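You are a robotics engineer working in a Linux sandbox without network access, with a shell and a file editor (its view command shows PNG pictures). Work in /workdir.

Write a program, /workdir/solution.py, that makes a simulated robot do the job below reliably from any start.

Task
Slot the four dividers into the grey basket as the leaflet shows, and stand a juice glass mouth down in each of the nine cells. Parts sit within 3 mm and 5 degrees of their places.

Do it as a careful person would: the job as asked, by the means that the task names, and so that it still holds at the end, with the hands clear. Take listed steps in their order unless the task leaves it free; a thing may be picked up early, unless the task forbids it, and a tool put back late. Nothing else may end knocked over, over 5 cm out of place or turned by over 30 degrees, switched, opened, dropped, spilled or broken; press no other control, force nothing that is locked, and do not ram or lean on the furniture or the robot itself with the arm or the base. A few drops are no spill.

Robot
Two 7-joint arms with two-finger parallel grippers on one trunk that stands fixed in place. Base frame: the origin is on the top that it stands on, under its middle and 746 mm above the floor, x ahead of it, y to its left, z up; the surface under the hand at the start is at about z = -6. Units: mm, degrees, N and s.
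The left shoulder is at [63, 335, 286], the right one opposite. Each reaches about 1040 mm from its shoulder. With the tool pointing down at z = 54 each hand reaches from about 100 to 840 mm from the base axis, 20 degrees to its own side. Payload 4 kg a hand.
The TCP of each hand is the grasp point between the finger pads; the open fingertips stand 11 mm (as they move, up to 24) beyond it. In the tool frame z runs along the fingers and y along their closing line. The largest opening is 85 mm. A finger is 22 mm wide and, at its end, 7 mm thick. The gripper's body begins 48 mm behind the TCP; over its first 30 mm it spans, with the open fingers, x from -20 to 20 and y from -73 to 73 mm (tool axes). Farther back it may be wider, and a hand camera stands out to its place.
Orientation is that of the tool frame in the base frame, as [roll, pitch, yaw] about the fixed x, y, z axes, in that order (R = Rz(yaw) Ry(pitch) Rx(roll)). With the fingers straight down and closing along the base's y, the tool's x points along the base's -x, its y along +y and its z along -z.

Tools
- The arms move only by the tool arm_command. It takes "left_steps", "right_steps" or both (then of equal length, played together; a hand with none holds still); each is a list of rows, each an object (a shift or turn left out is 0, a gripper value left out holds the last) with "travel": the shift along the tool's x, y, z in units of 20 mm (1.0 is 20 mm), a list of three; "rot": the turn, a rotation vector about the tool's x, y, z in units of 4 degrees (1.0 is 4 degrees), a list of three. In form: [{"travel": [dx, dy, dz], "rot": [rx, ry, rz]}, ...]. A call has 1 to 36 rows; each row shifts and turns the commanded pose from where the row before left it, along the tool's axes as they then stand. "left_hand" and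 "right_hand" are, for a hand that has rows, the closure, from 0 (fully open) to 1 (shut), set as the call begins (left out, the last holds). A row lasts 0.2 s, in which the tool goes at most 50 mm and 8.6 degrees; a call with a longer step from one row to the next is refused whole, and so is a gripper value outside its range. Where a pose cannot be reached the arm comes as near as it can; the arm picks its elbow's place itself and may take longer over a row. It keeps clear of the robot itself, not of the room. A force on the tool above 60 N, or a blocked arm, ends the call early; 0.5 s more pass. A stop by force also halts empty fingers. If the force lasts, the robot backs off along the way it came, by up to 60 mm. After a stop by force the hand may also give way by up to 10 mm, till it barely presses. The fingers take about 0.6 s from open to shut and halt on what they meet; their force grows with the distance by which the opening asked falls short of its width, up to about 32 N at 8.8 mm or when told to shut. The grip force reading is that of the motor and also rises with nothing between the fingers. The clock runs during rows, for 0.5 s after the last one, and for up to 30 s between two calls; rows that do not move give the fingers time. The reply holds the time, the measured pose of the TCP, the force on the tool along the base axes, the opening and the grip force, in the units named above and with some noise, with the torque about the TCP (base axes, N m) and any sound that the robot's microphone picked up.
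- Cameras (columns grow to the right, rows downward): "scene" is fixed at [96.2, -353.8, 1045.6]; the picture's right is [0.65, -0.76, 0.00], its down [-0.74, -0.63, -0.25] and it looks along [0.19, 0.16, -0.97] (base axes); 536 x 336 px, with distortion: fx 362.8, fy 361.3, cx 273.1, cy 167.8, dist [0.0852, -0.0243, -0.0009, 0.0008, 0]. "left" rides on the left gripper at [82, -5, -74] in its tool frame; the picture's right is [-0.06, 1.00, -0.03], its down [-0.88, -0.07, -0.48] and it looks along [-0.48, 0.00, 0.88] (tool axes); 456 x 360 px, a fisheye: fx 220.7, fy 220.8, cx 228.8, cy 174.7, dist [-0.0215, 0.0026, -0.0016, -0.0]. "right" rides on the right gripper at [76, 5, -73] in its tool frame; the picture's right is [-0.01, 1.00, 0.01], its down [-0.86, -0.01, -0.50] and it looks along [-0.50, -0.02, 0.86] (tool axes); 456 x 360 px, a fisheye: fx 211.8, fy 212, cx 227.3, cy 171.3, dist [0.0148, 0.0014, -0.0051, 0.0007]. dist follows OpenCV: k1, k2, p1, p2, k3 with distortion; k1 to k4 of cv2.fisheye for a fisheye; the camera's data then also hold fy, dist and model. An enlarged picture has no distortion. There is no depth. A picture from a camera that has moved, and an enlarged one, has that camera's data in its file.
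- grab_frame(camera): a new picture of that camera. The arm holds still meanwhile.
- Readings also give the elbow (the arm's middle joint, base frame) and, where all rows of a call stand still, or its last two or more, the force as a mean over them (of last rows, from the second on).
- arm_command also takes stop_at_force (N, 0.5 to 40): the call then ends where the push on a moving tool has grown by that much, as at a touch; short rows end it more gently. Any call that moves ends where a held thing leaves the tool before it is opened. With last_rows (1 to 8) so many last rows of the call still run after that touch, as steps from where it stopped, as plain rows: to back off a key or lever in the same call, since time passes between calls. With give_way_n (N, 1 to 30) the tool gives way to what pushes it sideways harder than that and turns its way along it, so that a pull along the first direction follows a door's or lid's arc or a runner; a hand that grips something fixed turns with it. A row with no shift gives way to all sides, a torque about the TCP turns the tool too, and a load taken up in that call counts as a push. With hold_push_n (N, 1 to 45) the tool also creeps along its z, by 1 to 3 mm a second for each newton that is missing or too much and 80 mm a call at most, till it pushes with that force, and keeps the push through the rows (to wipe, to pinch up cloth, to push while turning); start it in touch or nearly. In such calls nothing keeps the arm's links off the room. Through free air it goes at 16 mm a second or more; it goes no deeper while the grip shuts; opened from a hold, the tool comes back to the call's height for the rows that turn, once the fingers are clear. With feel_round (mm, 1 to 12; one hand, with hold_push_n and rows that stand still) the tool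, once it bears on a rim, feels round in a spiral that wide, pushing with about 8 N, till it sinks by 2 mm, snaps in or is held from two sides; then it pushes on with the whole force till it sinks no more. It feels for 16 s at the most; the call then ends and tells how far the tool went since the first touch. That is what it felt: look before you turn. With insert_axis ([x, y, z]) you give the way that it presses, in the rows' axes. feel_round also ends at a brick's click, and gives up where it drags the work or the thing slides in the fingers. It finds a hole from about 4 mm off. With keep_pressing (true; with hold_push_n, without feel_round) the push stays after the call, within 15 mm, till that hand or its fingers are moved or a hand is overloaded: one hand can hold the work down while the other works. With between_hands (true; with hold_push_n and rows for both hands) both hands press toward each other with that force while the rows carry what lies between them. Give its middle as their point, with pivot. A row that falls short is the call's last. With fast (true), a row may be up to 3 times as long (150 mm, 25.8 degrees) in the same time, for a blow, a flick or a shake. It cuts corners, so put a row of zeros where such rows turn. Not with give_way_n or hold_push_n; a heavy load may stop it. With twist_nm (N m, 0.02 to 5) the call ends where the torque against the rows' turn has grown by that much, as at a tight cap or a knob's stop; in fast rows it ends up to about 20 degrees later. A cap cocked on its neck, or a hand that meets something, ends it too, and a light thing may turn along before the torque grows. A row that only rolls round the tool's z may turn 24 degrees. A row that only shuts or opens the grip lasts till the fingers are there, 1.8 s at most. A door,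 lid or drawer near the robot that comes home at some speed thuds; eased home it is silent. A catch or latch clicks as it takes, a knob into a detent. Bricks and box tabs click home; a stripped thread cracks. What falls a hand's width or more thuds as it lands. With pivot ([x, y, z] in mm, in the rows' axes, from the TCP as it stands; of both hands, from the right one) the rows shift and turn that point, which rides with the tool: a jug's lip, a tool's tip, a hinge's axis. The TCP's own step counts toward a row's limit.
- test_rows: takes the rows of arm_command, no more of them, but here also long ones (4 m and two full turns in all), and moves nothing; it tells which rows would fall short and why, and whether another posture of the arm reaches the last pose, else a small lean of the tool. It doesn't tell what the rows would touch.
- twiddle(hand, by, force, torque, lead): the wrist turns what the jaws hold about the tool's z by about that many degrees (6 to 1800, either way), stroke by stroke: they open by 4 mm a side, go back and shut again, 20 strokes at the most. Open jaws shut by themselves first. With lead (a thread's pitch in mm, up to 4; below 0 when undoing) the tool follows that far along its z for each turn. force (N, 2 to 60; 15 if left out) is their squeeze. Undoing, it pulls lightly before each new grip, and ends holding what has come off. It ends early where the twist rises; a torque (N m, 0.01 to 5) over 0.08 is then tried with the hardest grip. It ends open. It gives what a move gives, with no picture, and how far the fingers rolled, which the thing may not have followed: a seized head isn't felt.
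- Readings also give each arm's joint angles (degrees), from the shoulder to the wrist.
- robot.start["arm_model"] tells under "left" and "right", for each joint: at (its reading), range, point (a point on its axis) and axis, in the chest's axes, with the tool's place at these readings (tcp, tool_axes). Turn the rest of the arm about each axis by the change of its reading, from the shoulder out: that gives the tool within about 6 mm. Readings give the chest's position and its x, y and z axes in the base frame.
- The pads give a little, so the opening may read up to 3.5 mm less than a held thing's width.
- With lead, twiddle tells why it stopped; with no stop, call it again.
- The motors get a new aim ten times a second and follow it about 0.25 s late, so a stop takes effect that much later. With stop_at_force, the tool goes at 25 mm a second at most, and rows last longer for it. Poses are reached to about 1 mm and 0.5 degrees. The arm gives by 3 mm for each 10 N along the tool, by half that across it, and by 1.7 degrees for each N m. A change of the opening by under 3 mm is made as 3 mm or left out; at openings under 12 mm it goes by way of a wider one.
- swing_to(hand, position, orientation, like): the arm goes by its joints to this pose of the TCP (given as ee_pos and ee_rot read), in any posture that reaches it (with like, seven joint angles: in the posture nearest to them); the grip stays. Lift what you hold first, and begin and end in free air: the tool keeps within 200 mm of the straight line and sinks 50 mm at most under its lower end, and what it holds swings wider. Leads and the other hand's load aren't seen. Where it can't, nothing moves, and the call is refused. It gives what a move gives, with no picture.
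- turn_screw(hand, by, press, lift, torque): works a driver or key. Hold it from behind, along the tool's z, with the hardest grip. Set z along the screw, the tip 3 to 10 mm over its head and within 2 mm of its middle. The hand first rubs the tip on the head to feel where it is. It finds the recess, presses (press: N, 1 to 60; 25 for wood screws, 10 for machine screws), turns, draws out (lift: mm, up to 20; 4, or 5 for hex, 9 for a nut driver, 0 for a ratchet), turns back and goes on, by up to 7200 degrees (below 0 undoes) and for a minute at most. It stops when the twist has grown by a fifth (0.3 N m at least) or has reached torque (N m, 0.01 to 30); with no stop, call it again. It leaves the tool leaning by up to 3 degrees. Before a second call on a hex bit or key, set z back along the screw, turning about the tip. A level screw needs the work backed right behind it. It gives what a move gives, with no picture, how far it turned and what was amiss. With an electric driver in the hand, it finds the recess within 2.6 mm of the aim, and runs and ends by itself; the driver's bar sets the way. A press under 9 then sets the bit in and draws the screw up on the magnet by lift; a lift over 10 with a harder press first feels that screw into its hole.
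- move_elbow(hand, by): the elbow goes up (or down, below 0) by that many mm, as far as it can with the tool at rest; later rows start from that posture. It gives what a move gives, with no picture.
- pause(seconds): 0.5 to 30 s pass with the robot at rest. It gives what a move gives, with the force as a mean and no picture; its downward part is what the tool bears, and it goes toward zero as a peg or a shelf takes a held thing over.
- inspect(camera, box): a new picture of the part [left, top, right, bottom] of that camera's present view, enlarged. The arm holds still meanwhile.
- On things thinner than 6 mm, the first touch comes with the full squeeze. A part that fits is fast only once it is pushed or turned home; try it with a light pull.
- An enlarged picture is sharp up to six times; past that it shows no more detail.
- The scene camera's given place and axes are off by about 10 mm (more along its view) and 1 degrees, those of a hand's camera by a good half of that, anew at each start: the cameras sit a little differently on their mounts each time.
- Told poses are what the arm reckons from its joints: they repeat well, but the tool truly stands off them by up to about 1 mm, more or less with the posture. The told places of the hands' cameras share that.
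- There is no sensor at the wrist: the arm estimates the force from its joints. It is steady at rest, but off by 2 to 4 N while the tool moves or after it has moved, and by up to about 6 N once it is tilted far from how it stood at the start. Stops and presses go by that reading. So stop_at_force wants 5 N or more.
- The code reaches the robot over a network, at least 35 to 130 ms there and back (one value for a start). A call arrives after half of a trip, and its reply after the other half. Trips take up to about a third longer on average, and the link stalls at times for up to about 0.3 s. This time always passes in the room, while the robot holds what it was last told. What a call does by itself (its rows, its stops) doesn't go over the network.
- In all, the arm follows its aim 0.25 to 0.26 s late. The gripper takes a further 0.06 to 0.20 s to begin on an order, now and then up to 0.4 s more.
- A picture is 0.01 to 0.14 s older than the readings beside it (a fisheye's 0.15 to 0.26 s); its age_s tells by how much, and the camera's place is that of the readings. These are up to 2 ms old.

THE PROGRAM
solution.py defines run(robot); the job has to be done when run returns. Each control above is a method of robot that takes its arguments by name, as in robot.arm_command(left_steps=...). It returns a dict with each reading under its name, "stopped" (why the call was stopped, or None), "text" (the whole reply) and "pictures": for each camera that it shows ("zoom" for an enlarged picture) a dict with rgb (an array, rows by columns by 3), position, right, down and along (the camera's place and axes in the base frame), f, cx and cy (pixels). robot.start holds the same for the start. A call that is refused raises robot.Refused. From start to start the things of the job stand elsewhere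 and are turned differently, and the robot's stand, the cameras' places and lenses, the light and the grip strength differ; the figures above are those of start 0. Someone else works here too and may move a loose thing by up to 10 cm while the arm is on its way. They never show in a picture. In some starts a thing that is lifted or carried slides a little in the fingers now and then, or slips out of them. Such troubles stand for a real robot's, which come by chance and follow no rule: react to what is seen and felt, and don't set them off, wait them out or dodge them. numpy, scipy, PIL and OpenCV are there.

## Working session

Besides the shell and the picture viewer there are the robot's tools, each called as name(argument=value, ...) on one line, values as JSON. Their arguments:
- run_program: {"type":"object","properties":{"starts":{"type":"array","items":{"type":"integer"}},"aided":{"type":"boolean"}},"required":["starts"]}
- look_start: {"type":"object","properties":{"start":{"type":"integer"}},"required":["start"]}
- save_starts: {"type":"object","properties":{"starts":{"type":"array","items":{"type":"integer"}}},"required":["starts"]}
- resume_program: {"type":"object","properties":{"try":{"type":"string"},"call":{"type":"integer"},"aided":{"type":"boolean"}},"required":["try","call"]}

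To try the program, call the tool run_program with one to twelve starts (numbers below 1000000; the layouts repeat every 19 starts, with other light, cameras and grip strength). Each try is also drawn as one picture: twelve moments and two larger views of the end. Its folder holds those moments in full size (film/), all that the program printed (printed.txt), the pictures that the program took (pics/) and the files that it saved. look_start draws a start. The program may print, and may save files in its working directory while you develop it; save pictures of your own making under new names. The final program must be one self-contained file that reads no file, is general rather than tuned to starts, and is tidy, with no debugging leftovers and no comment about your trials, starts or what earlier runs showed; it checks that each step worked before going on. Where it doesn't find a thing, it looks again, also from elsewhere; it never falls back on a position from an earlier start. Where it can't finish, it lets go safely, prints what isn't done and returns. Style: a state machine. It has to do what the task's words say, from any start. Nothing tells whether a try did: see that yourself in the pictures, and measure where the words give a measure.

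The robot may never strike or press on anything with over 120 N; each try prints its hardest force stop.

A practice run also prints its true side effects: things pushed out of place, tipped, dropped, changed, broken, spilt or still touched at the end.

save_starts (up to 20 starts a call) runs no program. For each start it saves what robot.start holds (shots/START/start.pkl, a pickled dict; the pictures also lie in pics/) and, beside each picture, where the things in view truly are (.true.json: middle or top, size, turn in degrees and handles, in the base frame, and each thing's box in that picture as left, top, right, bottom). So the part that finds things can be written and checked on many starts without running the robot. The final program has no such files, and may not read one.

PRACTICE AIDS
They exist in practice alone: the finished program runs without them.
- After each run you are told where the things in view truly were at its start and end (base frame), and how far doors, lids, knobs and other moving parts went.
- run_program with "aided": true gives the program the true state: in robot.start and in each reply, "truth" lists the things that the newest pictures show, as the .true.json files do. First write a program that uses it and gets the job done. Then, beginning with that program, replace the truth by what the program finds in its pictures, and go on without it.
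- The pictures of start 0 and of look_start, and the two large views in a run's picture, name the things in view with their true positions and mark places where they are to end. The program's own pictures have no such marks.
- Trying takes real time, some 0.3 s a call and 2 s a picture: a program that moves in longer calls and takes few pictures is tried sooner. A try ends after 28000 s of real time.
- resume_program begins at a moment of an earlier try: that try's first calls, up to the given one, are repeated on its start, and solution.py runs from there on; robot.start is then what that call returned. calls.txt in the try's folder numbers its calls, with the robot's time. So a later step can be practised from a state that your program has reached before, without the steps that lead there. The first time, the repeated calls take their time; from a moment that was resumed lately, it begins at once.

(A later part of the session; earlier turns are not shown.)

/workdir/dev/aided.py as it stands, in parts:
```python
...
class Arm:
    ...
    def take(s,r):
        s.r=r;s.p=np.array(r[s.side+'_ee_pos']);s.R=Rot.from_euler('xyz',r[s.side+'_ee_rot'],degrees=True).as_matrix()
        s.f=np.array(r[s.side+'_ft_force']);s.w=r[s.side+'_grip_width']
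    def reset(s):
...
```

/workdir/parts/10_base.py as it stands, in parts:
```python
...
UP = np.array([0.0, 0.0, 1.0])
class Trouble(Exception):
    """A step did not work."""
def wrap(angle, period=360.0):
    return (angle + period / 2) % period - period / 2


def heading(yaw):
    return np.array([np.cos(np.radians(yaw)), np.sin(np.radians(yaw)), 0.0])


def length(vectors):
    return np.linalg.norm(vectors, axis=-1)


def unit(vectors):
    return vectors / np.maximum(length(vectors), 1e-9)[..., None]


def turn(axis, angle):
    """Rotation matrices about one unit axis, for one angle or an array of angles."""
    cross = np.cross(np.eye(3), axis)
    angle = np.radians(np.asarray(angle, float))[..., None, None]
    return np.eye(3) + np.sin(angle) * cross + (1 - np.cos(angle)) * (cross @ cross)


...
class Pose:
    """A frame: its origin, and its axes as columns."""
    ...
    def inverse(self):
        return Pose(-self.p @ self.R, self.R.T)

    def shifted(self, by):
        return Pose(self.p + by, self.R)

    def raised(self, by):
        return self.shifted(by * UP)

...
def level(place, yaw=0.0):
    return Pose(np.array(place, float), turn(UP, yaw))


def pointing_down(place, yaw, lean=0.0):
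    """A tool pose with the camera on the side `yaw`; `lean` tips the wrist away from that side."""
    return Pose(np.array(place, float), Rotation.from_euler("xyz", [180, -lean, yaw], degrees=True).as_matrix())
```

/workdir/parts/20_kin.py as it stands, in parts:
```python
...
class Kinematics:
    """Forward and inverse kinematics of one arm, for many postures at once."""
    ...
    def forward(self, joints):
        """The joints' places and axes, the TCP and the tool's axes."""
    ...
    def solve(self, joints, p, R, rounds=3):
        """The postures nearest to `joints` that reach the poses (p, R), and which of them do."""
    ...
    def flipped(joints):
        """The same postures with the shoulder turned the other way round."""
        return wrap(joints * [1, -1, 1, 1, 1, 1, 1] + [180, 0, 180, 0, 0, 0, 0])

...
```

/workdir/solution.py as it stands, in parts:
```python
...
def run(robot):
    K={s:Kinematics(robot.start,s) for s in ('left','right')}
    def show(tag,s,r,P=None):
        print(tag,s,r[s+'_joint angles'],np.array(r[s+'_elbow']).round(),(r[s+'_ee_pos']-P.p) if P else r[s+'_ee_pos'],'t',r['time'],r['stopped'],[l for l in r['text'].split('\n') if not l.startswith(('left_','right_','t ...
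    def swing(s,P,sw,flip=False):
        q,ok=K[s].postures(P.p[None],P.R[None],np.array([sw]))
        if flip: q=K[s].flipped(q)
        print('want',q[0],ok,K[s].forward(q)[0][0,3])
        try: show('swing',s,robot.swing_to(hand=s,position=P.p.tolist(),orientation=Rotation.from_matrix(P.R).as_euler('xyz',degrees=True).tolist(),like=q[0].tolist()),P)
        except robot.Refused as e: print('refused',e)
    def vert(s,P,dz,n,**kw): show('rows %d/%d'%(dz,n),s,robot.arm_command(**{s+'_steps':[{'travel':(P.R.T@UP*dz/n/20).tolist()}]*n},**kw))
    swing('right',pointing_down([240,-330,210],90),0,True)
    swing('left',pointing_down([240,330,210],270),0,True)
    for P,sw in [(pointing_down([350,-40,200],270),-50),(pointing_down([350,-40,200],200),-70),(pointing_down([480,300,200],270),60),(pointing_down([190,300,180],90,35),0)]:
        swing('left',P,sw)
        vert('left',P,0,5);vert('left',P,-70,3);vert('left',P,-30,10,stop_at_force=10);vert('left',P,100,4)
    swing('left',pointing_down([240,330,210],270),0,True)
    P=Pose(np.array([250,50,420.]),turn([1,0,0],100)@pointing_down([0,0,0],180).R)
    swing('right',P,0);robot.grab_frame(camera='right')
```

```bash
cd /workdir; cat > parts/30_arm.py <<'E'

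# ---------------------------------------------------------------- moving the arms

SIDE_ROOM = 545          # the arms keep within this of the middle of the work, sideways
LOW_ROOM = (335, 595)    # beyond this x they keep below this z, for the shelves
CLUTTER_TOP = 100        # nothing on the bench but the leaflet is higher
SWIVELS = np.arange(-105, 106, 15)
HAND_BALLS = np.array([  # x, y, z, radius in the tool frame
    [0, 0, -255, 48], [0, 0, -205, 48], [0, 0, -155, 48], [0, 0, -105, 44], [50, 0, -160, 40],
    [0, 45, -60, 27], [0, -45, -60, 27], [80, 0, -80, 30], [0, 0, 5, 20]], float)
CAMERA_PLACE = np.array([80.0, 0.0, -74.0])
NO_LOAD = np.zeros((0, 4))


class Room:
    """The space that the arms allow themselves at a bench between walls and under shelves."""

    def __init__(self):
        self.middle = None

    def clearance(self, centres, radii):
        x, y, z = np.moveaxis(centres, -1, 0)
        left, right, leaflet = 415, -415, 480
        if self.middle is not None:
            left, right = max(left, self.middle[1] + SIDE_ROOM), min(right, self.middle[1] - SIDE_ROOM)
            leaflet = max(leaflet, self.middle[0] + 140)
        before, below = LOW_ROOM[0] - 0.12 * abs(y) - x, LOW_ROOM[1] - z
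        shelf = np.where((before > 0) & (below > 0), np.hypot(before, below), np.maximum(before, below))
        stand = np.maximum(0.81 * (leaflet - x) + 0.59 * z, z - 275)
        if self.middle is not None:
            stand = np.maximum(stand, abs(y - self.middle[1]) - 300)
        stand = np.where(z < CLUTTER_TOP, np.inf, stand)
        return (np.minimum.reduce([left - y, y - right, shelf, stand, 770 - x, x + 260]) - radii).min(-1)


class Arm:
    """One arm: its readings, the pose that it was told to take, and safe ways of moving it."""

    def __init__(self, robot, side, room):
        self.robot, self.side, self.room = robot, side, room
        self.outward = 1 if side == "left" else -1
        self.kinematics = Kinematics(robot.start, side)
        self.other = None
        self.load = NO_LOAD
        self.sore_spots = np.zeros((0, 3))
        self.read(robot.start)
        self.aim = self.pose

    def read(self, reply):
        def own(name):
            return np.array(reply[f"{self.side}_{name}"], float)

        self.pose = Pose(own("ee_pos"), Rotation.from_euler("xyz", own("ee_rot"), degrees=True).as_matrix())
        self.joints, self.force = own("joint angles"), own("ft_force")
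        self.width = float(own("grip_width"))
        self.report = reply["text"]

    # Judging postures.

    def balls(self, joints, load=NO_LOAD):
        """Balls that cover the arm in each posture: centres, radii, and the TCP."""
        places, _, tcp, tool_axes = self.kinematics.forward(joints)
        shoulder, elbow, wrist = places[:, 1], places[:, 3], places[:, 5]
        links = [shoulder + (elbow - shoulder) * t for t in (0.4, 0.6, 0.8, 1.0)]
        links += [elbow + (wrist - elbow) * t for t in (0.25, 0.5, 0.75, 1.0)]
        hand = np.vstack([HAND_BALLS, load])
        centres = np.concatenate([np.stack(links, 1), tcp[:, None] + hand[:, :3] @ tool_axes.transpose(0, 2, 1)], 1)
        return centres, np.array([52, 52, 56, 72, 52, 46, 46, 56, *hand[:, 3]]), tcp

    def clearances(self, joints, load=NO_LOAD):
        """Per posture: the gaps to the room and to the robot itself, the lowest point, and the TCP."""
        centres, radii, tcp = self.balls(joints, load)
        room = self.room.clearance(centres, radii)
        for spot in self.sore_spots:
            room = np.minimum(room, (length(centres - spot) - radii).min(1))
        other_centres, other_radii, _ = self.other.balls(self.other.joints[None])
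        gaps = [(length(centres[:, :, None] - other_centres[0]) - other_radii).min(2) - 10,
                length(centres[..., :2]) - 55]
        for arm in (self, self.other):
            offset = centres - arm.kinematics.shoulder
            gaps.append(np.hypot(length(offset[..., :2]), np.maximum(offset[..., 2], 0)) - 55)
        return room, (np.minimum.reduce(gaps) - radii).min(1), (centres[..., 2] - radii).min(1), tcp

    def strain(self, joints):
        """How awkward each posture is; infinite where it is not allowed."""
        room, itself, _, _ = self.clearances(joints)
        slack = self.kinematics.slack(joints)
        cost = (np.maximum(40 - room, 0) + np.maximum(25 - itself, 0) + 1.5 * np.maximum(18 - slack, 0).sum(1)
                + np.maximum(25 - abs(joints[:, 5]), 0) + np.maximum(45 - joints[:, 3], 0))
        return np.where((room > 0) & (itself > 0) & (slack.min(1) > 3), cost, np.inf)

    def options(self, poses, height=None):
        """Postures from which each pose is reached by sinking straight down from `height`.

        Gives the strains [pose, choice] and the postures [pose, choice, joint] at that height.
        """
        p = np.repeat([pose.p for pose in poses], len(SWIVELS), 0)
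        R = np.repeat([pose.R for pose in poses], len(SWIVELS), 0)
        rise = 0 if height is None else (height - p[:, 2:]) * UP
        swivels = np.tile(SWIVELS, len(poses))
        top, reached = self.kinematics.postures(p + rise, R, swivels)
        stages = [top]
        for share in () if height is None else (0.5, 0.0):
            lower, fine = self.kinematics.solve(stages[-1], p + share * rise, R)
            stages.append(lower)
            reached &= fine
        costs, postures = [], []
        for start in (top, self.kinematics.flipped(top)):
            cost = np.max([self.strain(start + (stage - top) * np.where(start[:, 1:2] == top[:, 1:2], 1, [1, -1, 1, 1, 1, 1, 1]))
                           for stage in stages], 0)
            costs.append(np.where(reached, cost + 0.03 * abs(swivels), np.inf).reshape(len(poses), -1))
            postures.append(start.reshape(len(poses), -1, 7))
        return np.concatenate(costs, 1), np.concatenate(postures, 1)

    @staticmethod
    def effort(a, b):
        return 0.1 * abs(a - b).max(-1) + 0.02 * abs(a - b).sum(-1)

    # Long moves, by the joints.

    def free_ways(self, starts, ends):
        """Which straight ways in joint space are no tighter than their ends, or else free."""
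        starts, ends = np.broadcast_arrays(np.atleast_2d(starts), np.atleast_2d(ends))
        share = np.linspace(0, 1, 21)[None, :, None]
        joints = starts[:, None] * (1 - share) + ends[:, None] * share
        *gaps, tcp = (a.reshape(len(starts), 21, *a.shape[1:])
                      for a in self.clearances(joints.reshape(-1, 7), self.load))
        free = np.ones(len(starts), bool)
        for gap, wanted in zip(gaps, (10, 10, CLUTTER_TOP + 10)):
            free &= gap.min(1) >= np.minimum(wanted, gap[:, [0, -1]].min(1) - 2)
        chord = unit(tcp[:, -1:] - tcp[:, :1])
        bow = length(np.cross(tcp - tcp[:, :1], chord)).max(1)
        return free & (bow < 170) & (tcp[..., 2].min(1) > tcp[:, [0, -1], 2].min(1) - 40)

    def stopovers(self):
        """Easy postures all over the bench, high enough to carry things."""
        poses = [pointing_down([x, self.outward * y, z], yaw, lean)
                 for x, z in ((200, 290), (260, 220), (380, 215)) for y in (-100, 40, 180, 320)
                 for yaw in range(0, 360, 45) for lean in (0, 25)]
        costs, postures = self.options(poses)
        return postures[costs < 25]

    def route(self, goal):
        """The postures to pass on the way to `goal`, or None."""
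        if self.free_ways(self.joints, goal)[0]:
            return []
        stops = self.stopovers()
        stops = stops[np.argsort(self.effort(stops, self.joints) + self.effort(stops, goal))][:400]
        out, home = self.free_ways(self.joints, stops), self.free_ways(stops, goal)
        if (out & home).any():
            return [stops[out & home][0]]
        for first in stops[out][:20] if home.any() else ():
            onward = self.free_ways(first, stops[home][:40])
            if onward.any():
                return [first, stops[home][:40][onward][0]]
        return None

    def swing(self, joints, pose=None):
        if pose is None:
            _, _, tcp, tool_axes = self.kinematics.forward(joints[None])
            pose = Pose(tcp[0], tool_axes[0])
        before = self.joints
        try:
            reply = self.robot.swing_to(hand=self.side, position=pose.p.tolist(), like=joints.tolist(),
                                        orientation=Rotation.from_matrix(pose.R).as_euler("xyz", degrees=True).tolist())
        except self.robot.Refused:
            return False
        self.read(reply)
        self.aim = pose
        if reply["stopped"]:
            self.aim = self.pose
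            self.note_bump(reply["stopped"], joints - before)
            raise Trouble(reply["stopped"])
        return True

    def note_bump(self, why, way):
        """Remember where a link met the room, so that later postures keep off that spot."""
        if "something outside" in why:
            centres, radii, _ = self.balls(np.array([self.joints, self.joints + way / max(abs(way).max(), 1)]))
            balls = [3] if "upper arm" in why else [5, 7]
            spots = centres[0, balls] + unit(centres[1, balls] - centres[0, balls]) * radii[balls, None]
            self.sore_spots = np.vstack([self.sore_spots, spots])

    def travel(self, joints, pose):
        """Go to a pose in a given posture; False if there is no way."""
        stops = self.route(joints)
        return stops is not None and all(self.swing(stop) for stop in stops) and self.swing(joints, pose)

    def reach(self, poses, height=None, extra=0.0):
        """Go to the easiest of the poses, or to `height` over it, and give its index."""
        costs, postures = self.options(poses, height)
        costs = costs + np.reshape(extra, (-1, 1)) + self.effort(postures, self.joints)
        for _ in range(8):
            which = np.unravel_index(costs.argmin(), costs.shape)
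            if np.isinf(costs[which]):
                break
            pose = poses[which[0]]
            if self.travel(postures[which], pose if height is None else pose.raised(height - pose.p[2])):
                return which[0]
            costs[abs(postures - postures[which]).max(-1) < 25] = np.inf
        raise Trouble(f"the {self.side} arm finds no safe way to {np.round(poses[0].p)}")

    # Short moves, along straight lines.

    def rows(self, poses, step):
        rows, here = [], self.aim
        for pose in poses:
            spin = Rotation.from_matrix(here.R.T @ pose.R).as_rotvec(degrees=True)
            count = int(max(1, np.ceil(length(pose.p - here.p) / step), np.ceil(length(spin) / 6)))
            for k in range(count):
                axes = here.R @ Rotation.from_rotvec(spin * k / count, degrees=True).as_matrix()
                rows.append({"travel": ((pose.p - here.p) @ axes / count / 20).tolist(),
                             "rot": (spin / count / 4).tolist()})
            here = pose
        return rows

    def can_glide(self, *poses):
        return "fall short" not in self.robot.test_rows(**{f"{self.side}_steps": self.rows(poses, 40)})["text"]

    def glide(self, *poses, step=25, rest=0, touch=None, opening=None):
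        """Move through the poses. With `touch` (N) the move may end at a contact, and then gives True."""
        rows = self.rows(poses, step) + [{}] * rest
        settings = {} if touch is None else {"stop_at_force": touch}
        if opening is not None:
            settings[f"{self.side}_hand"] = float(np.clip(1 - opening / 85, 0, 1))
        origin, before = self.aim, self.joints
        for first in range(0, len(rows), 36):
            reply = self.robot.arm_command(**{f"{self.side}_steps": rows[first:first + 36]}, **settings)
            self.read(reply)
            if reply["stopped"] and "as much as was asked" in reply["stopped"]:
                way = unit(poses[-1].p - origin.p)
                self.aim = Pose(origin.p + way * ((self.pose.p - origin.p) @ way), poses[-1].R)
                return True
            if reply["stopped"] or "out of reach" in reply["text"]:
                self.aim = self.pose
                self.note_bump(reply["stopped"] or "", self.joints - before)
                raise Trouble(reply["stopped"] or "a pose is out of reach")
        self.aim = poses[-1]
        return False

    def grip(self, opening):
        self.glide(self.aim, rest=1, opening=opening)

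    def rise(self, lowest=CLUTTER_TOP + 25, step=25):
        """Lift the hand straight up till it and its load clear the things on the bench."""
        missing = lowest - self.clearances(self.joints[None], self.load)[2][0]
        if missing > 3:
            self.glide(self.aim.raised(missing), step=step)

    def park(self):
        """Fold the arm in front of its own column, or farther out where the work lies there."""
        middle = 0 if self.room.middle is None else self.outward * self.room.middle[1]
        place = np.array([235, self.outward * max(320, middle + 320), 235])
        if length(place - self.pose.p) > 10:
            self.rise()
            self.reach([pointing_down(place, 180 + self.outward * twist) for twist in range(45, 280, 45)])

E
cat > dev/dbg.py <<'E'

np.set_printoptions(suppress=True,precision=1,linewidth=200)
import pickle
LOG=[]
class Spy:
    def __init__(s,robot): s.r=robot;s.start=robot.start;s.Refused=robot.Refused;s.last=robot.start;s.f=open('trace.txt','w');s.n=0;s.tag=''
    def __getattr__(s,name):
        def call(**kw):
            s.n+=1
            side=kw.get('hand') or kw.get('camera') or ('left' if 'left_steps' in kw else 'right')
            try: r=getattr(s.r,name)(**kw)
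            except s.Refused as e:
                print(s.n,name,side,'REFUSED',e,np.array(kw.get('position',0)),np.array(kw.get('like',0)),file=s.f,flush=True);raise
            extra=[l[:170] for l in r['text'].split('\n') if not l.startswith(('left_','right_','time','chest','left joints','right joints','head pan','stops so far','taken','hardest'))]
            if 'time' in r:
                s.last=r
                print(s.n,name,side,'t',r['time'],np.array(r[side+'_ee_pos']),np.array(r[side+'_ee_rot']),'F',np.array(r[side+'_ft_force']),'w',r[side+'_grip_width'],*(['dq',np.abs(np.array(r[side+'_joint angles'])-kw['like']).max().round(),np.array(r[side+'_joint angles']).round().astype(int),np.array(r[side+'_elbow']).round().astype(int)] if name=='swing_to' else []),*extra,file=s.f,flush=True)
            elif r['pictures']:
                LOG.append(dict(n=s.n,tag=s.tag,side=side,zoom=name=='inspect',read={k:v for k,v in s.last.items() if k.startswith(('left_','right_','time'))},pic=list(r['pictures'].values())[0],truth=r.get('truth')))
                print(s.n,name,side,'pic',len(LOG)-1,s.tag,file=s.f,flush=True)
            else: print(s.n,name,side,*extra,file=s.f,flush=True)
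            return r
        return call
def note(*a): print('   #',*a,file=SPY.f,flush=True)
_run=run
def run(robot):
    global SPY
    SPY=Spy(robot)
    try: _run(SPY)
    finally: pickle.dump(dict(start=robot.start,log=LOG),open('log.pkl','wb'))
E
cat > dev/aided2.py <<'E'
def things(r,name): return [t for t in r['truth'] if t['name']==name]
def near(r,name,p): return min(things(r,name),key=lambda t:np.linalg.norm(np.array(t['centre'])-p[:3]),default=None)
def run(robot):
    room=Room();L,R=Arm(robot,'left',room),Arm(robot,'right',room);L.other=R;R.other=L;L.cal=R.cal=False
    def look(a,tag,box=None):
        robot.tag=tag
        return robot.inspect(camera=a.side,box=box) if box else robot.grab_frame(camera=a.side)
    def settle(a): a.glide(a.aim)
    T={}
    for t in robot.start['truth']: T[t['name'],tuple(t['centre'])]=t
    for a in sorted((L,R),key=lambda a:-a.outward*a.pose.p[1]):
        a.reach([pointing_down([235,a.outward*150,z],180+a.outward*tw,0) for z in (300,) for tw in (0,15)])
    for a in (L,R):
        settle(a)
        for t in look(a,'survey')['truth']: T[t['name'],tuple(t['centre'])]=t
    robot.tag='survey scene';robot.grab_frame(camera='scene')
    S={'truth':list(T.values())}
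    b=things(S,'glass basket')[0];sc=b['size'][0]/200;z0,top=b['foot_top_z']
    def frame(r):
        nonlocal b
        n=(things(r,'glass basket') or [b])[0]
        if np.abs(np.array(n['centre'])-b['centre']).max()>1: print('!! BASKET MOVED',b['centre'],n['centre'],b['yaw'],n['yaw'])
        b=n;return level([*b['centre'][:2],top],wrap(b['yaw'],90))
    B=frame(S);room.middle=B.p
    def campose(c,yaw,lean):
        P=pointing_down(c,yaw,lean);return P.shifted(-P.R@CAMERA_PLACE)
    def calibrate(a,tag='cal'):
        a.other.park()
        if a.cal: return
        a.cal=True
        for tw,lean,h in [(0,0,230),(0,35,260),(90,35,260),(90,0,200),(180,0,210)]:
            try: a.reach([campose(B.p+[0,0,h]+heading(180+a.outward*(tw+d))*(35 if lean==0 else -50),180+a.outward*(tw+d),lean) for d in (0,15,-15)],extra=[0,10,10])
            except Trouble as e: print(e);continue
            settle(a);look(a,tag)
    def overview(a,name,names):
        P=np.mean([t['centre'] for n in names for t in things(S,n)],0)
        for dx,dy in [(-30,50),(40,-50)]:
            c=[(tw,lean) for tw in range(-30,300,15) for lean in (10,20,30,40)]
            try: a.reach([campose(np.array([P[0]+dx,P[1]+dy,z0+310])-heading(180+a.outward*tw)*310*np.tan(np.radians(lean-20)),180+a.outward*tw,lean) for tw,lean in c],extra=[abs(l-20) for _,l in c])
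            except Trouble as e: print(e);continue
            settle(a);look(a,'over '+name);look(a,'overzoom '+name,box=[108,30,348,270])
    def plan(a,holds,picks,places,height):
        out=[]
        for cost,hold in holds:
            c1,q1=a.options([p@hold for p in picks],height);c2,q2=a.options([p@hold for p in places],height)
            c1=c1+a.effort(q1,a.joints)*.3
            tot=c1[...,None]+c2.reshape(-1)+a.effort(q1[:,:,None],q2.reshape(-1,7))
            tot=tot.min(2)
            for i in range(len(picks)):
                k=tot[i].argmin();out.append((tot[i,k]+cost,hold,picks[i],q1[i,k]))
        out.sort(key=lambda o:o[0])
        for cost,hold,pick,q in out[:8]:
            if np.isinf(cost): break
            g=pick@hold
            if a.travel(q,g.raised(height-g.p[2])) and a.can_glide(g):
                note('plan',round(cost),g.p,round(g.yaw),'lean',round(np.degrees(np.arcsin(g.R[2,0]))),'off',hold.p);return hold,pick
        raise Trouble('no plan %s'%picks[0].p)
    def inhand(a,name,tag):
        r=look(a,tag);n=near(r,name,a.pose.p)
        if n: note('INHAND',tag,(n['centre']-a.pose.p)@turn(UP,a.pose.yaw),round(wrap(n['yaw']-a.pose.yaw,180)),n['tilt'],n['foot_top_z'])
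        return r
    def move(a,name,d,holds,yaws,place,tyaws,load,height,opening):
        kind=name.split()[1]
        for attempt in range(3):
            P=np.array([*d['centre'][:2],d['foot_top_z'][1]])
            a.rise()
            hold,pick=plan(a,holds,[level(P,d['yaw']+y) for y in yaws],[B@place@level([0,0,0],y) for y in tyaws],height)
            g=pick@hold
            a.glide(g.raised(60),rest=3,opening=opening)
            n=near(look(a,'hover '+kind),name,np.array(d['centre']))
            if np.abs(np.array(n['centre'])-d['centre']).max()<2: break
            print('!! MOVED',name,d['centre'],n['centre'],d['yaw'],n['yaw'],'call',robot.n);d=n
        a.glide(g.raised(30))
        if a.glide(g,step=5,touch=10): print('touch on descent')
        a.grip(0);inhand(a,name,'gripped '+kind)
        a.load=np.c_[hold.inverse()@load[:,:3],load[:,3]]
        try:
            a.glide(g.raised(25),step=8);a.glide(g.raised(height-g.p[2]))
            k=a.reach([B@place@level([0,0,0],y)@hold for y in tyaws],height)
            rel=place@level([0,0,0],tyaws[k])@hold
            a.glide((B@rel).raised(48*sc+12),rest=3)
            B2=frame(inhand(a,name,'held '+kind));t=B2@rel
            if a.width<1: raise Trouble('empty')
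            a.glide(t.raised(48*sc+6))
            a.glide(t.raised(-4),step=4,touch=8)
            if abs(a.pose.p[2]-t.p[2])>2: print('NOT SEATED',name,a.pose.p[2]-t.p[2],'call',robot.n)
            a.grip(opening-2);a.load=NO_LOAD;a.glide(a.aim.raised(70),step=15,rest=3)
            r=look(a,'placed '+kind);n=near(r,name,(B2@place).p);note('PLACED',n['centre']-(B2@place).p,n['tilt'])
            if length((n['centre']-(B2@place).p)[:2])>2.5 or n['tilt'] not in (0,180): print('BAD',name,n['centre']-(B2@place).p,n['tilt'],'call',robot.n)
        except Trouble as e:
            print('!! TROUBLE',name,str(e)[:100],'call',robot.n,a.pose.p);a.load=NO_LOAD;a.grip(85);a.rise();settle(a);r=look(a,'lost '+kind);print(near(r,name,a.pose.p*[1,1,0]))
        return frame(r)
    side=lambda n: L if np.mean([t['centre'][1] for t in things(S,n)])+B.p[1]>0 else R
    def hold(lean,off,depth,tip):
        P=pointing_down([-off+lean*depth/90,0,-depth+11*np.sin(np.radians(lean))],0,lean);return P.shifted(-tip*P.R[:,2])
    a=side('long divider');calibrate(a);overview(a,'divider',['long divider','cross divider'])
    holds=[(abs(lean-12)*.5+off*.4,hold(lean,off*sc,24,24)) for lean in (0,12,24,33,42) for off in (0,63)]
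    load=np.array([[x*sc,0,-24*sc,26*sc] for x in (-75,-25,25,75)])
    for name,tw in (('long divider',90),('cross divider',0)):
        for d,k in zip(sorted(things(S,name),key=lambda t:-t['centre'][0]),(1,-1)):
            try: B=move(a,name,d,holds,(0,180),level(heading(tw-90)*k*31.7*sc,tw),(0,180),load,z0+195,22)
            except Trouble as e: print('!! FAILED',e)
    a.rise();a=side('juice glass');calibrate(a);overview(a,'glass',['juice glass'])
    G=sorted(things(S,'juice glass'),key=lambda t:-t['centre'][0])
    holds=[(lean*.6,hold(lean,0,24,21)) for lean in (0,12,24,34)]
    load=np.array([[0,0,-z*sc,27*sc] for z in (20,55)])
    for d,(i,j) in zip(G,[(i,j) for i in (1,0,-1) for j in (-a.outward,0,a.outward)]):
        try: B=move(a,'juice glass',d,holds,range(0,360,20),level(np.array([63.6*i,63.6*j,32])*sc),(0,90,180,270),load,z0+215,44*sc+14)
        except Trouble as e: print('!! FAILED',e)
    a.rise();a.grip(85);a.cal=False;calibrate(a,'final')
    a.park()
E
cat parts/10_base.py parts/20_kin.py parts/30_arm.py dev/aided2.py dev/dbg.py > solution.py
```

```text
(no output)
```

run_program(starts=[17,0], aided=true)

```text
start 17: the program crashed; ended at 385 s after 243 calls; force stops 0; side effects: gr glass0 was dropped, not set down; picture: runs/008_start17/film.png
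truly, at the start (base frame, mm): glass basket middle [334.0, -70.0, 24.0], turned -100.0 degrees; long divider middle [406.0, -380.0, 25.0], turned 61.0 degrees; long divider middle [334.0, -387.0, 25.0], turned 92.0 degrees; cross divider middle [251.0, -370.0, 25.0], turned 101.0 degrees; cross divider middle [161.0, -372.0, 25.0], turned -99.0 degrees; juice glass middle [428.0, 274.0, 42.0], turned 2.0 degrees; juice glass middle [411.0, 209.0, 42.0], turned 89.0 degrees; juice glass middle [423.0, 114.0, 42.0], turned 153.0 degrees; juice glass middle [336.0, 300.0, 42.0], turned -160.0 degrees; juice glass middle [340.0, 198.0, 42.0], turned -115.0 degrees; juice glass middle [327.0, 129.0, 42.0], turned -43.0 degrees; juice glass middle [233.0, 316.0, 42.0], turned 30.0 degrees; juice glass middle [232.0, 219.0, 42.0], turned 87.0 degrees; juice glass middle [248.0, 102.0, 42.0], turned -56.0 degrees; draining tray middle [329.0, 203.0, 2.0], turned -93.0 degrees; glass basket leaflet middle [615.0, -50.0, 122.0], turned -98.0 degrees
truly, at the end (base frame, mm): 
the right arm finds no safe way to [407. -70. 205.]
NOT SEATED long divider 43.8 call 68
BAD long divider [-0.2 -0.8  7. ] 10 call 71
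!! FAILED no plan [ 251. -370.   50.]
!! FAILED no plan [ 161. -372.   50.]
!! TROUBLE juice glass stopped in row 5 (left hand): the held thing left the tool; the commanded pose is now the measured o call 110 [427.8 271.9 195.4]
{'name': 'juice glass', 'centre': [427.0, 273.0, 42.0], 'size': [55.0, 55.0, 84.0], 'yaw': -2.0, 'tilt': 180, 'foot_top_z': [0.0, 84.0]}
NOT SEATED juice glass 16.34144231567157 call 184
NOT SEATED juice glass 7.0 call 220
NOT SEATED juice glass 15.539089038165912 call 240
Traceback (most recent call last):
  File "solution.py", line 555, in run
    try: _run(SPY)
         ~~~~^^^^^
  File "solution.py", line 523, in run
    try: B=move(a,'juice glass',d,holds,range(0,360,20),level(np.array([63.6*i,63.6*j,32])*sc),(0,90,180,270),load,z0+215,44*sc+14)
           ~~~~^^^^^^^^^^^^^^^^^^^^^^^^^^^^^^^^^^^^^^^^^^^^^^^^^^^^^^^^^^^^^^^^^^^^^^^^^^^^^^^^^^^^^^^^^^^^^^^^^^^^^^^^^^^^^^^^^^^^
  File "solution.py", line 503, in move
    r=look(a,'placed '+kind);n=near(r,name,(B2@place).p);note('PLACED',n['centre']-(B2@place).p,n['tilt'])
                                                                       ~^^^^^^^^^^
TypeError: 'NoneType' object is not subscriptable

start 0: the program crashed; ended at 485 s after 299 calls; force stops 0; side effects: none; picture: runs/008_start0/film.png
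truly, at the start (base frame, mm): glass basket middle [272.0, -268.0, 20.0], turned -99.0 degrees; long divider middle [219.0, -513.0, 21.0], turned 101.0 degrees; long divider middle [287.0, -518.0, 21.0], turned 103.0 degrees; cross divider middle [355.0, -523.0, 21.0], turned 85.0 degrees; cross divider middle [423.0, -529.0, 21.0], turned 86.0 degrees; juice glass middle [477.0, 162.0, 37.0], turned -80.0 degrees; juice glass middle [449.0, 71.0, 37.0], turned -132.0 degrees; juice glass middle [474.0, 8.0, 37.0], turned 46.0 degrees; juice glass middle [403.0, 152.0, 37.0], turned 144.0 degrees; juice glass middle [382.0, 74.0, 37.0], turned 167.0 degrees; juice glass middle [399.0, -4.0, 37.0], turned -142.0 degrees; juice glass middle [322.0, 140.0, 37.0], turned -59.0 degrees; juice glass middle [292.0, 77.0, 37.0], turned -32.0 degrees; juice glass middle [312.0, 0.0, 37.0], turned -147.0 degrees; draining tray middle [388.0, 68.0, 0.0], turned -89.0 degrees; divider tray middle [321.0, -521.0, 3.0], turned -94.0 degrees
truly, at the end (base frame, mm): 
NOT SEATED juice glass 3.94144231567158 call 159
NOT SEATED juice glass 15.841442315671586 call 197
!! MOVED juice glass [382.0, 74.0, 37.0] [447.0, 26.0, 37.0] 167.0 168.0 call 222
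Traceback (most recent call last):
  File "solution.py", line 555, in run
    try: _run(SPY)
         ~~~~^^^^^
  File "solution.py", line 523, in run
    try: B=move(a,'juice glass',d,holds,range(0,360,20),level(np.array([63.6*i,63.6*j,32])*sc),(0,90,180,270),load,z0+215,44*sc+14)
           ~~~~^^^^^^^^^^^^^^^^^^^^^^^^^^^^^^^^^^^^^^^^^^^^^^^^^^^^^^^^^^^^^^^^^^^^^^^^^^^^^^^^^^^^^^^^^^^^^^^^^^^^^^^^^^^^^^^^^^^^
  File "solution.py", line 503, in move
    r=look(a,'placed '+kind);n=near(r,name,(B2@place).p);note('PLACED',n['centre']-(B2@place).p,n['tilt'])
                                                                       ~^^^^^^^^^^
TypeError: 'NoneType' object is not subscriptable
```

```bash
cd /workdir && ls && ls runs parts dev && cat parts/10_base.py parts/20_kin.py
```

```text
dev
m_left.png
m_right.png
m_scene.png
mont.py
parts
pics
runs
shots
solution.py
start0
summ.py
v.png
dev:
aided.py
aided2.py
dbg.py
e1.py
e2.py
e3.py
e4.py
m1.py
m2.py
m3.py
m4.py
vlib.py
xlib.py

parts:
10_base.py
20_kin.py
30_arm.py

runs:
002_start3
003_start3
004_start3
005_start17
005_start3
006_start0
006_start1
006_start17
006_start3
007_start17
008_start0
008_start17
"""Slot four dividers into the glass basket and stand a glass mouth down in each of its nine cells.

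Lengths are in mm, angles in degrees, places in the robot's base frame.
"""
import itertools
from dataclasses import dataclass, replace

import cv2
import numpy as np
from scipy import ndimage
from scipy.optimize import least_squares
from scipy.spatial.transform import Rotation

UP = np.array([0.0, 0.0, 1.0])


class Trouble(Exception):
    """A step did not work."""


def wrap(angle, period=360.0):
    return (angle + period / 2) % period - period / 2


def heading(yaw):
    return np.array([np.cos(np.radians(yaw)), np.sin(np.radians(yaw)), 0.0])


def length(vectors):
    return np.linalg.norm(vectors, axis=-1)


def unit(vectors):
    return vectors / np.maximum(length(vectors), 1e-9)[..., None]


def turn(axis, angle):
    """Rotation matrices about one unit axis, for one angle or an array of angles."""
    cross = np.cross(np.eye(3), axis)
    angle = np.radians(np.asarray(angle, float))[..., None, None]
    return np.eye(3) + np.sin(angle) * cross + (1 - np.cos(angle)) * (cross @ cross)


@dataclass(frozen=True)
class Pose:
    """A frame: its origin, and its axes as columns."""
    p: np.ndarray
    R: np.ndarray

    def __matmul__(self, other):
        if isinstance(other, Pose):
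            return Pose(self @ other.p, self.R @ other.R)
        return np.asarray(other, float) @ self.R.T + self.p

    def inverse(self):
        return Pose(-self.p @ self.R, self.R.T)

    def shifted(self, by):
        return Pose(self.p + by, self.R)

    def raised(self, by):
        return self.shifted(by * UP)

    def nudged(self, six):
        """This frame shifted along, and turned about, its own axes."""
        return self @ Pose(np.asarray(six[:3], float), Rotation.from_rotvec(six[3:], degrees=True).as_matrix())

    def angle_to(self, other):
        return np.degrees(Rotation.from_matrix(self.R.T @ other.R).magnitude())

    @property
    def yaw(self):
        return np.degrees(np.arctan2(self.R[1, 0], self.R[0, 0]))


def level(place, yaw=0.0):
    return Pose(np.array(place, float), turn(UP, yaw))


def pointing_down(place, yaw, lean=0.0):
    """A tool pose with the camera on the side `yaw`; `lean` tips the wrist away from that side."""
    return Pose(np.array(place, float), Rotation.from_euler("xyz", [180, -lean, yaw], degrees=True).as_matrix())


# ---------------------------------------------------------------- kinematics

class Kinematics:
    """Forward and inverse kinematics of one arm, for many postures at once."""

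    def __init__(self, start, side):
        model = start["arm_model"][side]
        chest = Pose(np.array(start["chest position"]), np.array(start["chest axes"]).T)
        self.zero = np.array(model["at"])
        self.limits = np.array(model["range"])
        self.points = chest @ model["point"]
        self.axes = unit(np.array(model["axis"]) @ chest.R.T)
        self.tool = chest @ Pose(np.array(model["tcp"]), np.array(model["tool_axes"]).T)
        points, axes, tcp, tool_axes = (a[0] for a in self.forward(np.zeros((1, 7))))
        self.senses = np.sign(axes.sum(1))
        self.upright_tool = tool_axes
        self.shoulder = np.array([*points[0, :2], points[1, 2]])
        self.upper, self.fore, self.hand = np.diff([*points[[1, 3, 5], 2], tcp[2]])

    def forward(self, joints):
        """The joints' places and axes, the TCP and the tool's axes."""
        R = np.tile(np.eye(3), (len(joints), 1, 1))
        place = np.tile(self.points[0], (len(joints), 1))
        places, axes = [], []
        for k, link in enumerate(np.diff([*self.points, self.tool.p], axis=0)):
            places.append(place)
            axes.append(R @ self.axes[k])
            R = R @ turn(self.axes[k], joints[:, k] - self.zero[k])
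            place = place + R @ link
        return np.stack(places, 1), np.stack(axes, 1), place, R @ self.tool.R

    def solve(self, joints, p, R, rounds=3):
        """The postures nearest to `joints` that reach the poses (p, R), and which of them do."""
        for left in range(rounds, -1, -1):
            places, axes, tcp, tool_axes = self.forward(joints)
            miss = np.hstack([(p - tcp) / self.hand, np.cross(tool_axes, R, axis=-2).sum(-1) / 2])
            if not left:
                return joints, length(miss) < 0.01
            jacobian = np.concatenate([np.cross(axes, tcp[:, None] - places) / self.hand, axes], 2)
            normal = jacobian.transpose(0, 2, 1) @ jacobian + 1e-3 * np.eye(6)
            joints = joints + np.degrees(jacobian @ np.linalg.solve(normal, miss[..., None]))[..., 0]

    def postures(self, p, R, swivel):
        """Postures for the poses (p, R) with the elbow swung by `swivel` from its highest place."""
        reach = p - self.hand * R[:, :, 2] - self.shoulder
        span, along = length(reach)[:, None], unit(reach)
        ahead = np.minimum((self.upper ** 2 - self.fore ** 2 + span ** 2) / (2 * span), self.upper - 1)
        high = unit(UP - along * along[:, 2:])
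        swivel = np.radians(swivel)[:, None]
        out = high * np.cos(swivel) + np.cross(along, high) * np.sin(swivel)
        elbow = ahead * along + np.sqrt(self.upper ** 2 - ahead ** 2) * out
        upper, fore = unit(elbow), unit(reach - elbow)
        hinge = unit(np.cross(upper, fore))
        bend = np.degrees(np.arccos(np.clip((upper * fore).sum(1), -1, 1)))
        upper_axes = np.stack([np.cross(hinge, upper), hinge, upper], 2)
        wrist_axes = np.stack([np.cross(hinge, fore), hinge, fore], 1) @ R @ self.upright_tool.T
        joints = np.column_stack([*self.zyz(upper_axes), bend, *self.zyz(wrist_axes)]) * self.senses
        joints, reached = self.solve(joints, p, R)
        return wrap(joints), reached

    @staticmethod
    def zyz(R):
        return np.degrees([np.arctan2(R[:, 1, 2], R[:, 0, 2]), np.arccos(np.clip(R[:, 2, 2], -1, 1)),
                           np.arctan2(R[:, 2, 1], -R[:, 2, 0])])

    @staticmethod
    def flipped(joints):
        """The same postures with the shoulder turned the other way round."""
        return wrap(joints * [1, -1, 1, 1, 1, 1, 1] + [180, 0, 180, 0, 0, 0, 0])

    def slack(self, joints):
        """How far each joint is from the nearer end of its range."""
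        return np.minimum(joints - self.limits[:, 0], self.limits[:, 1] - joints)
```

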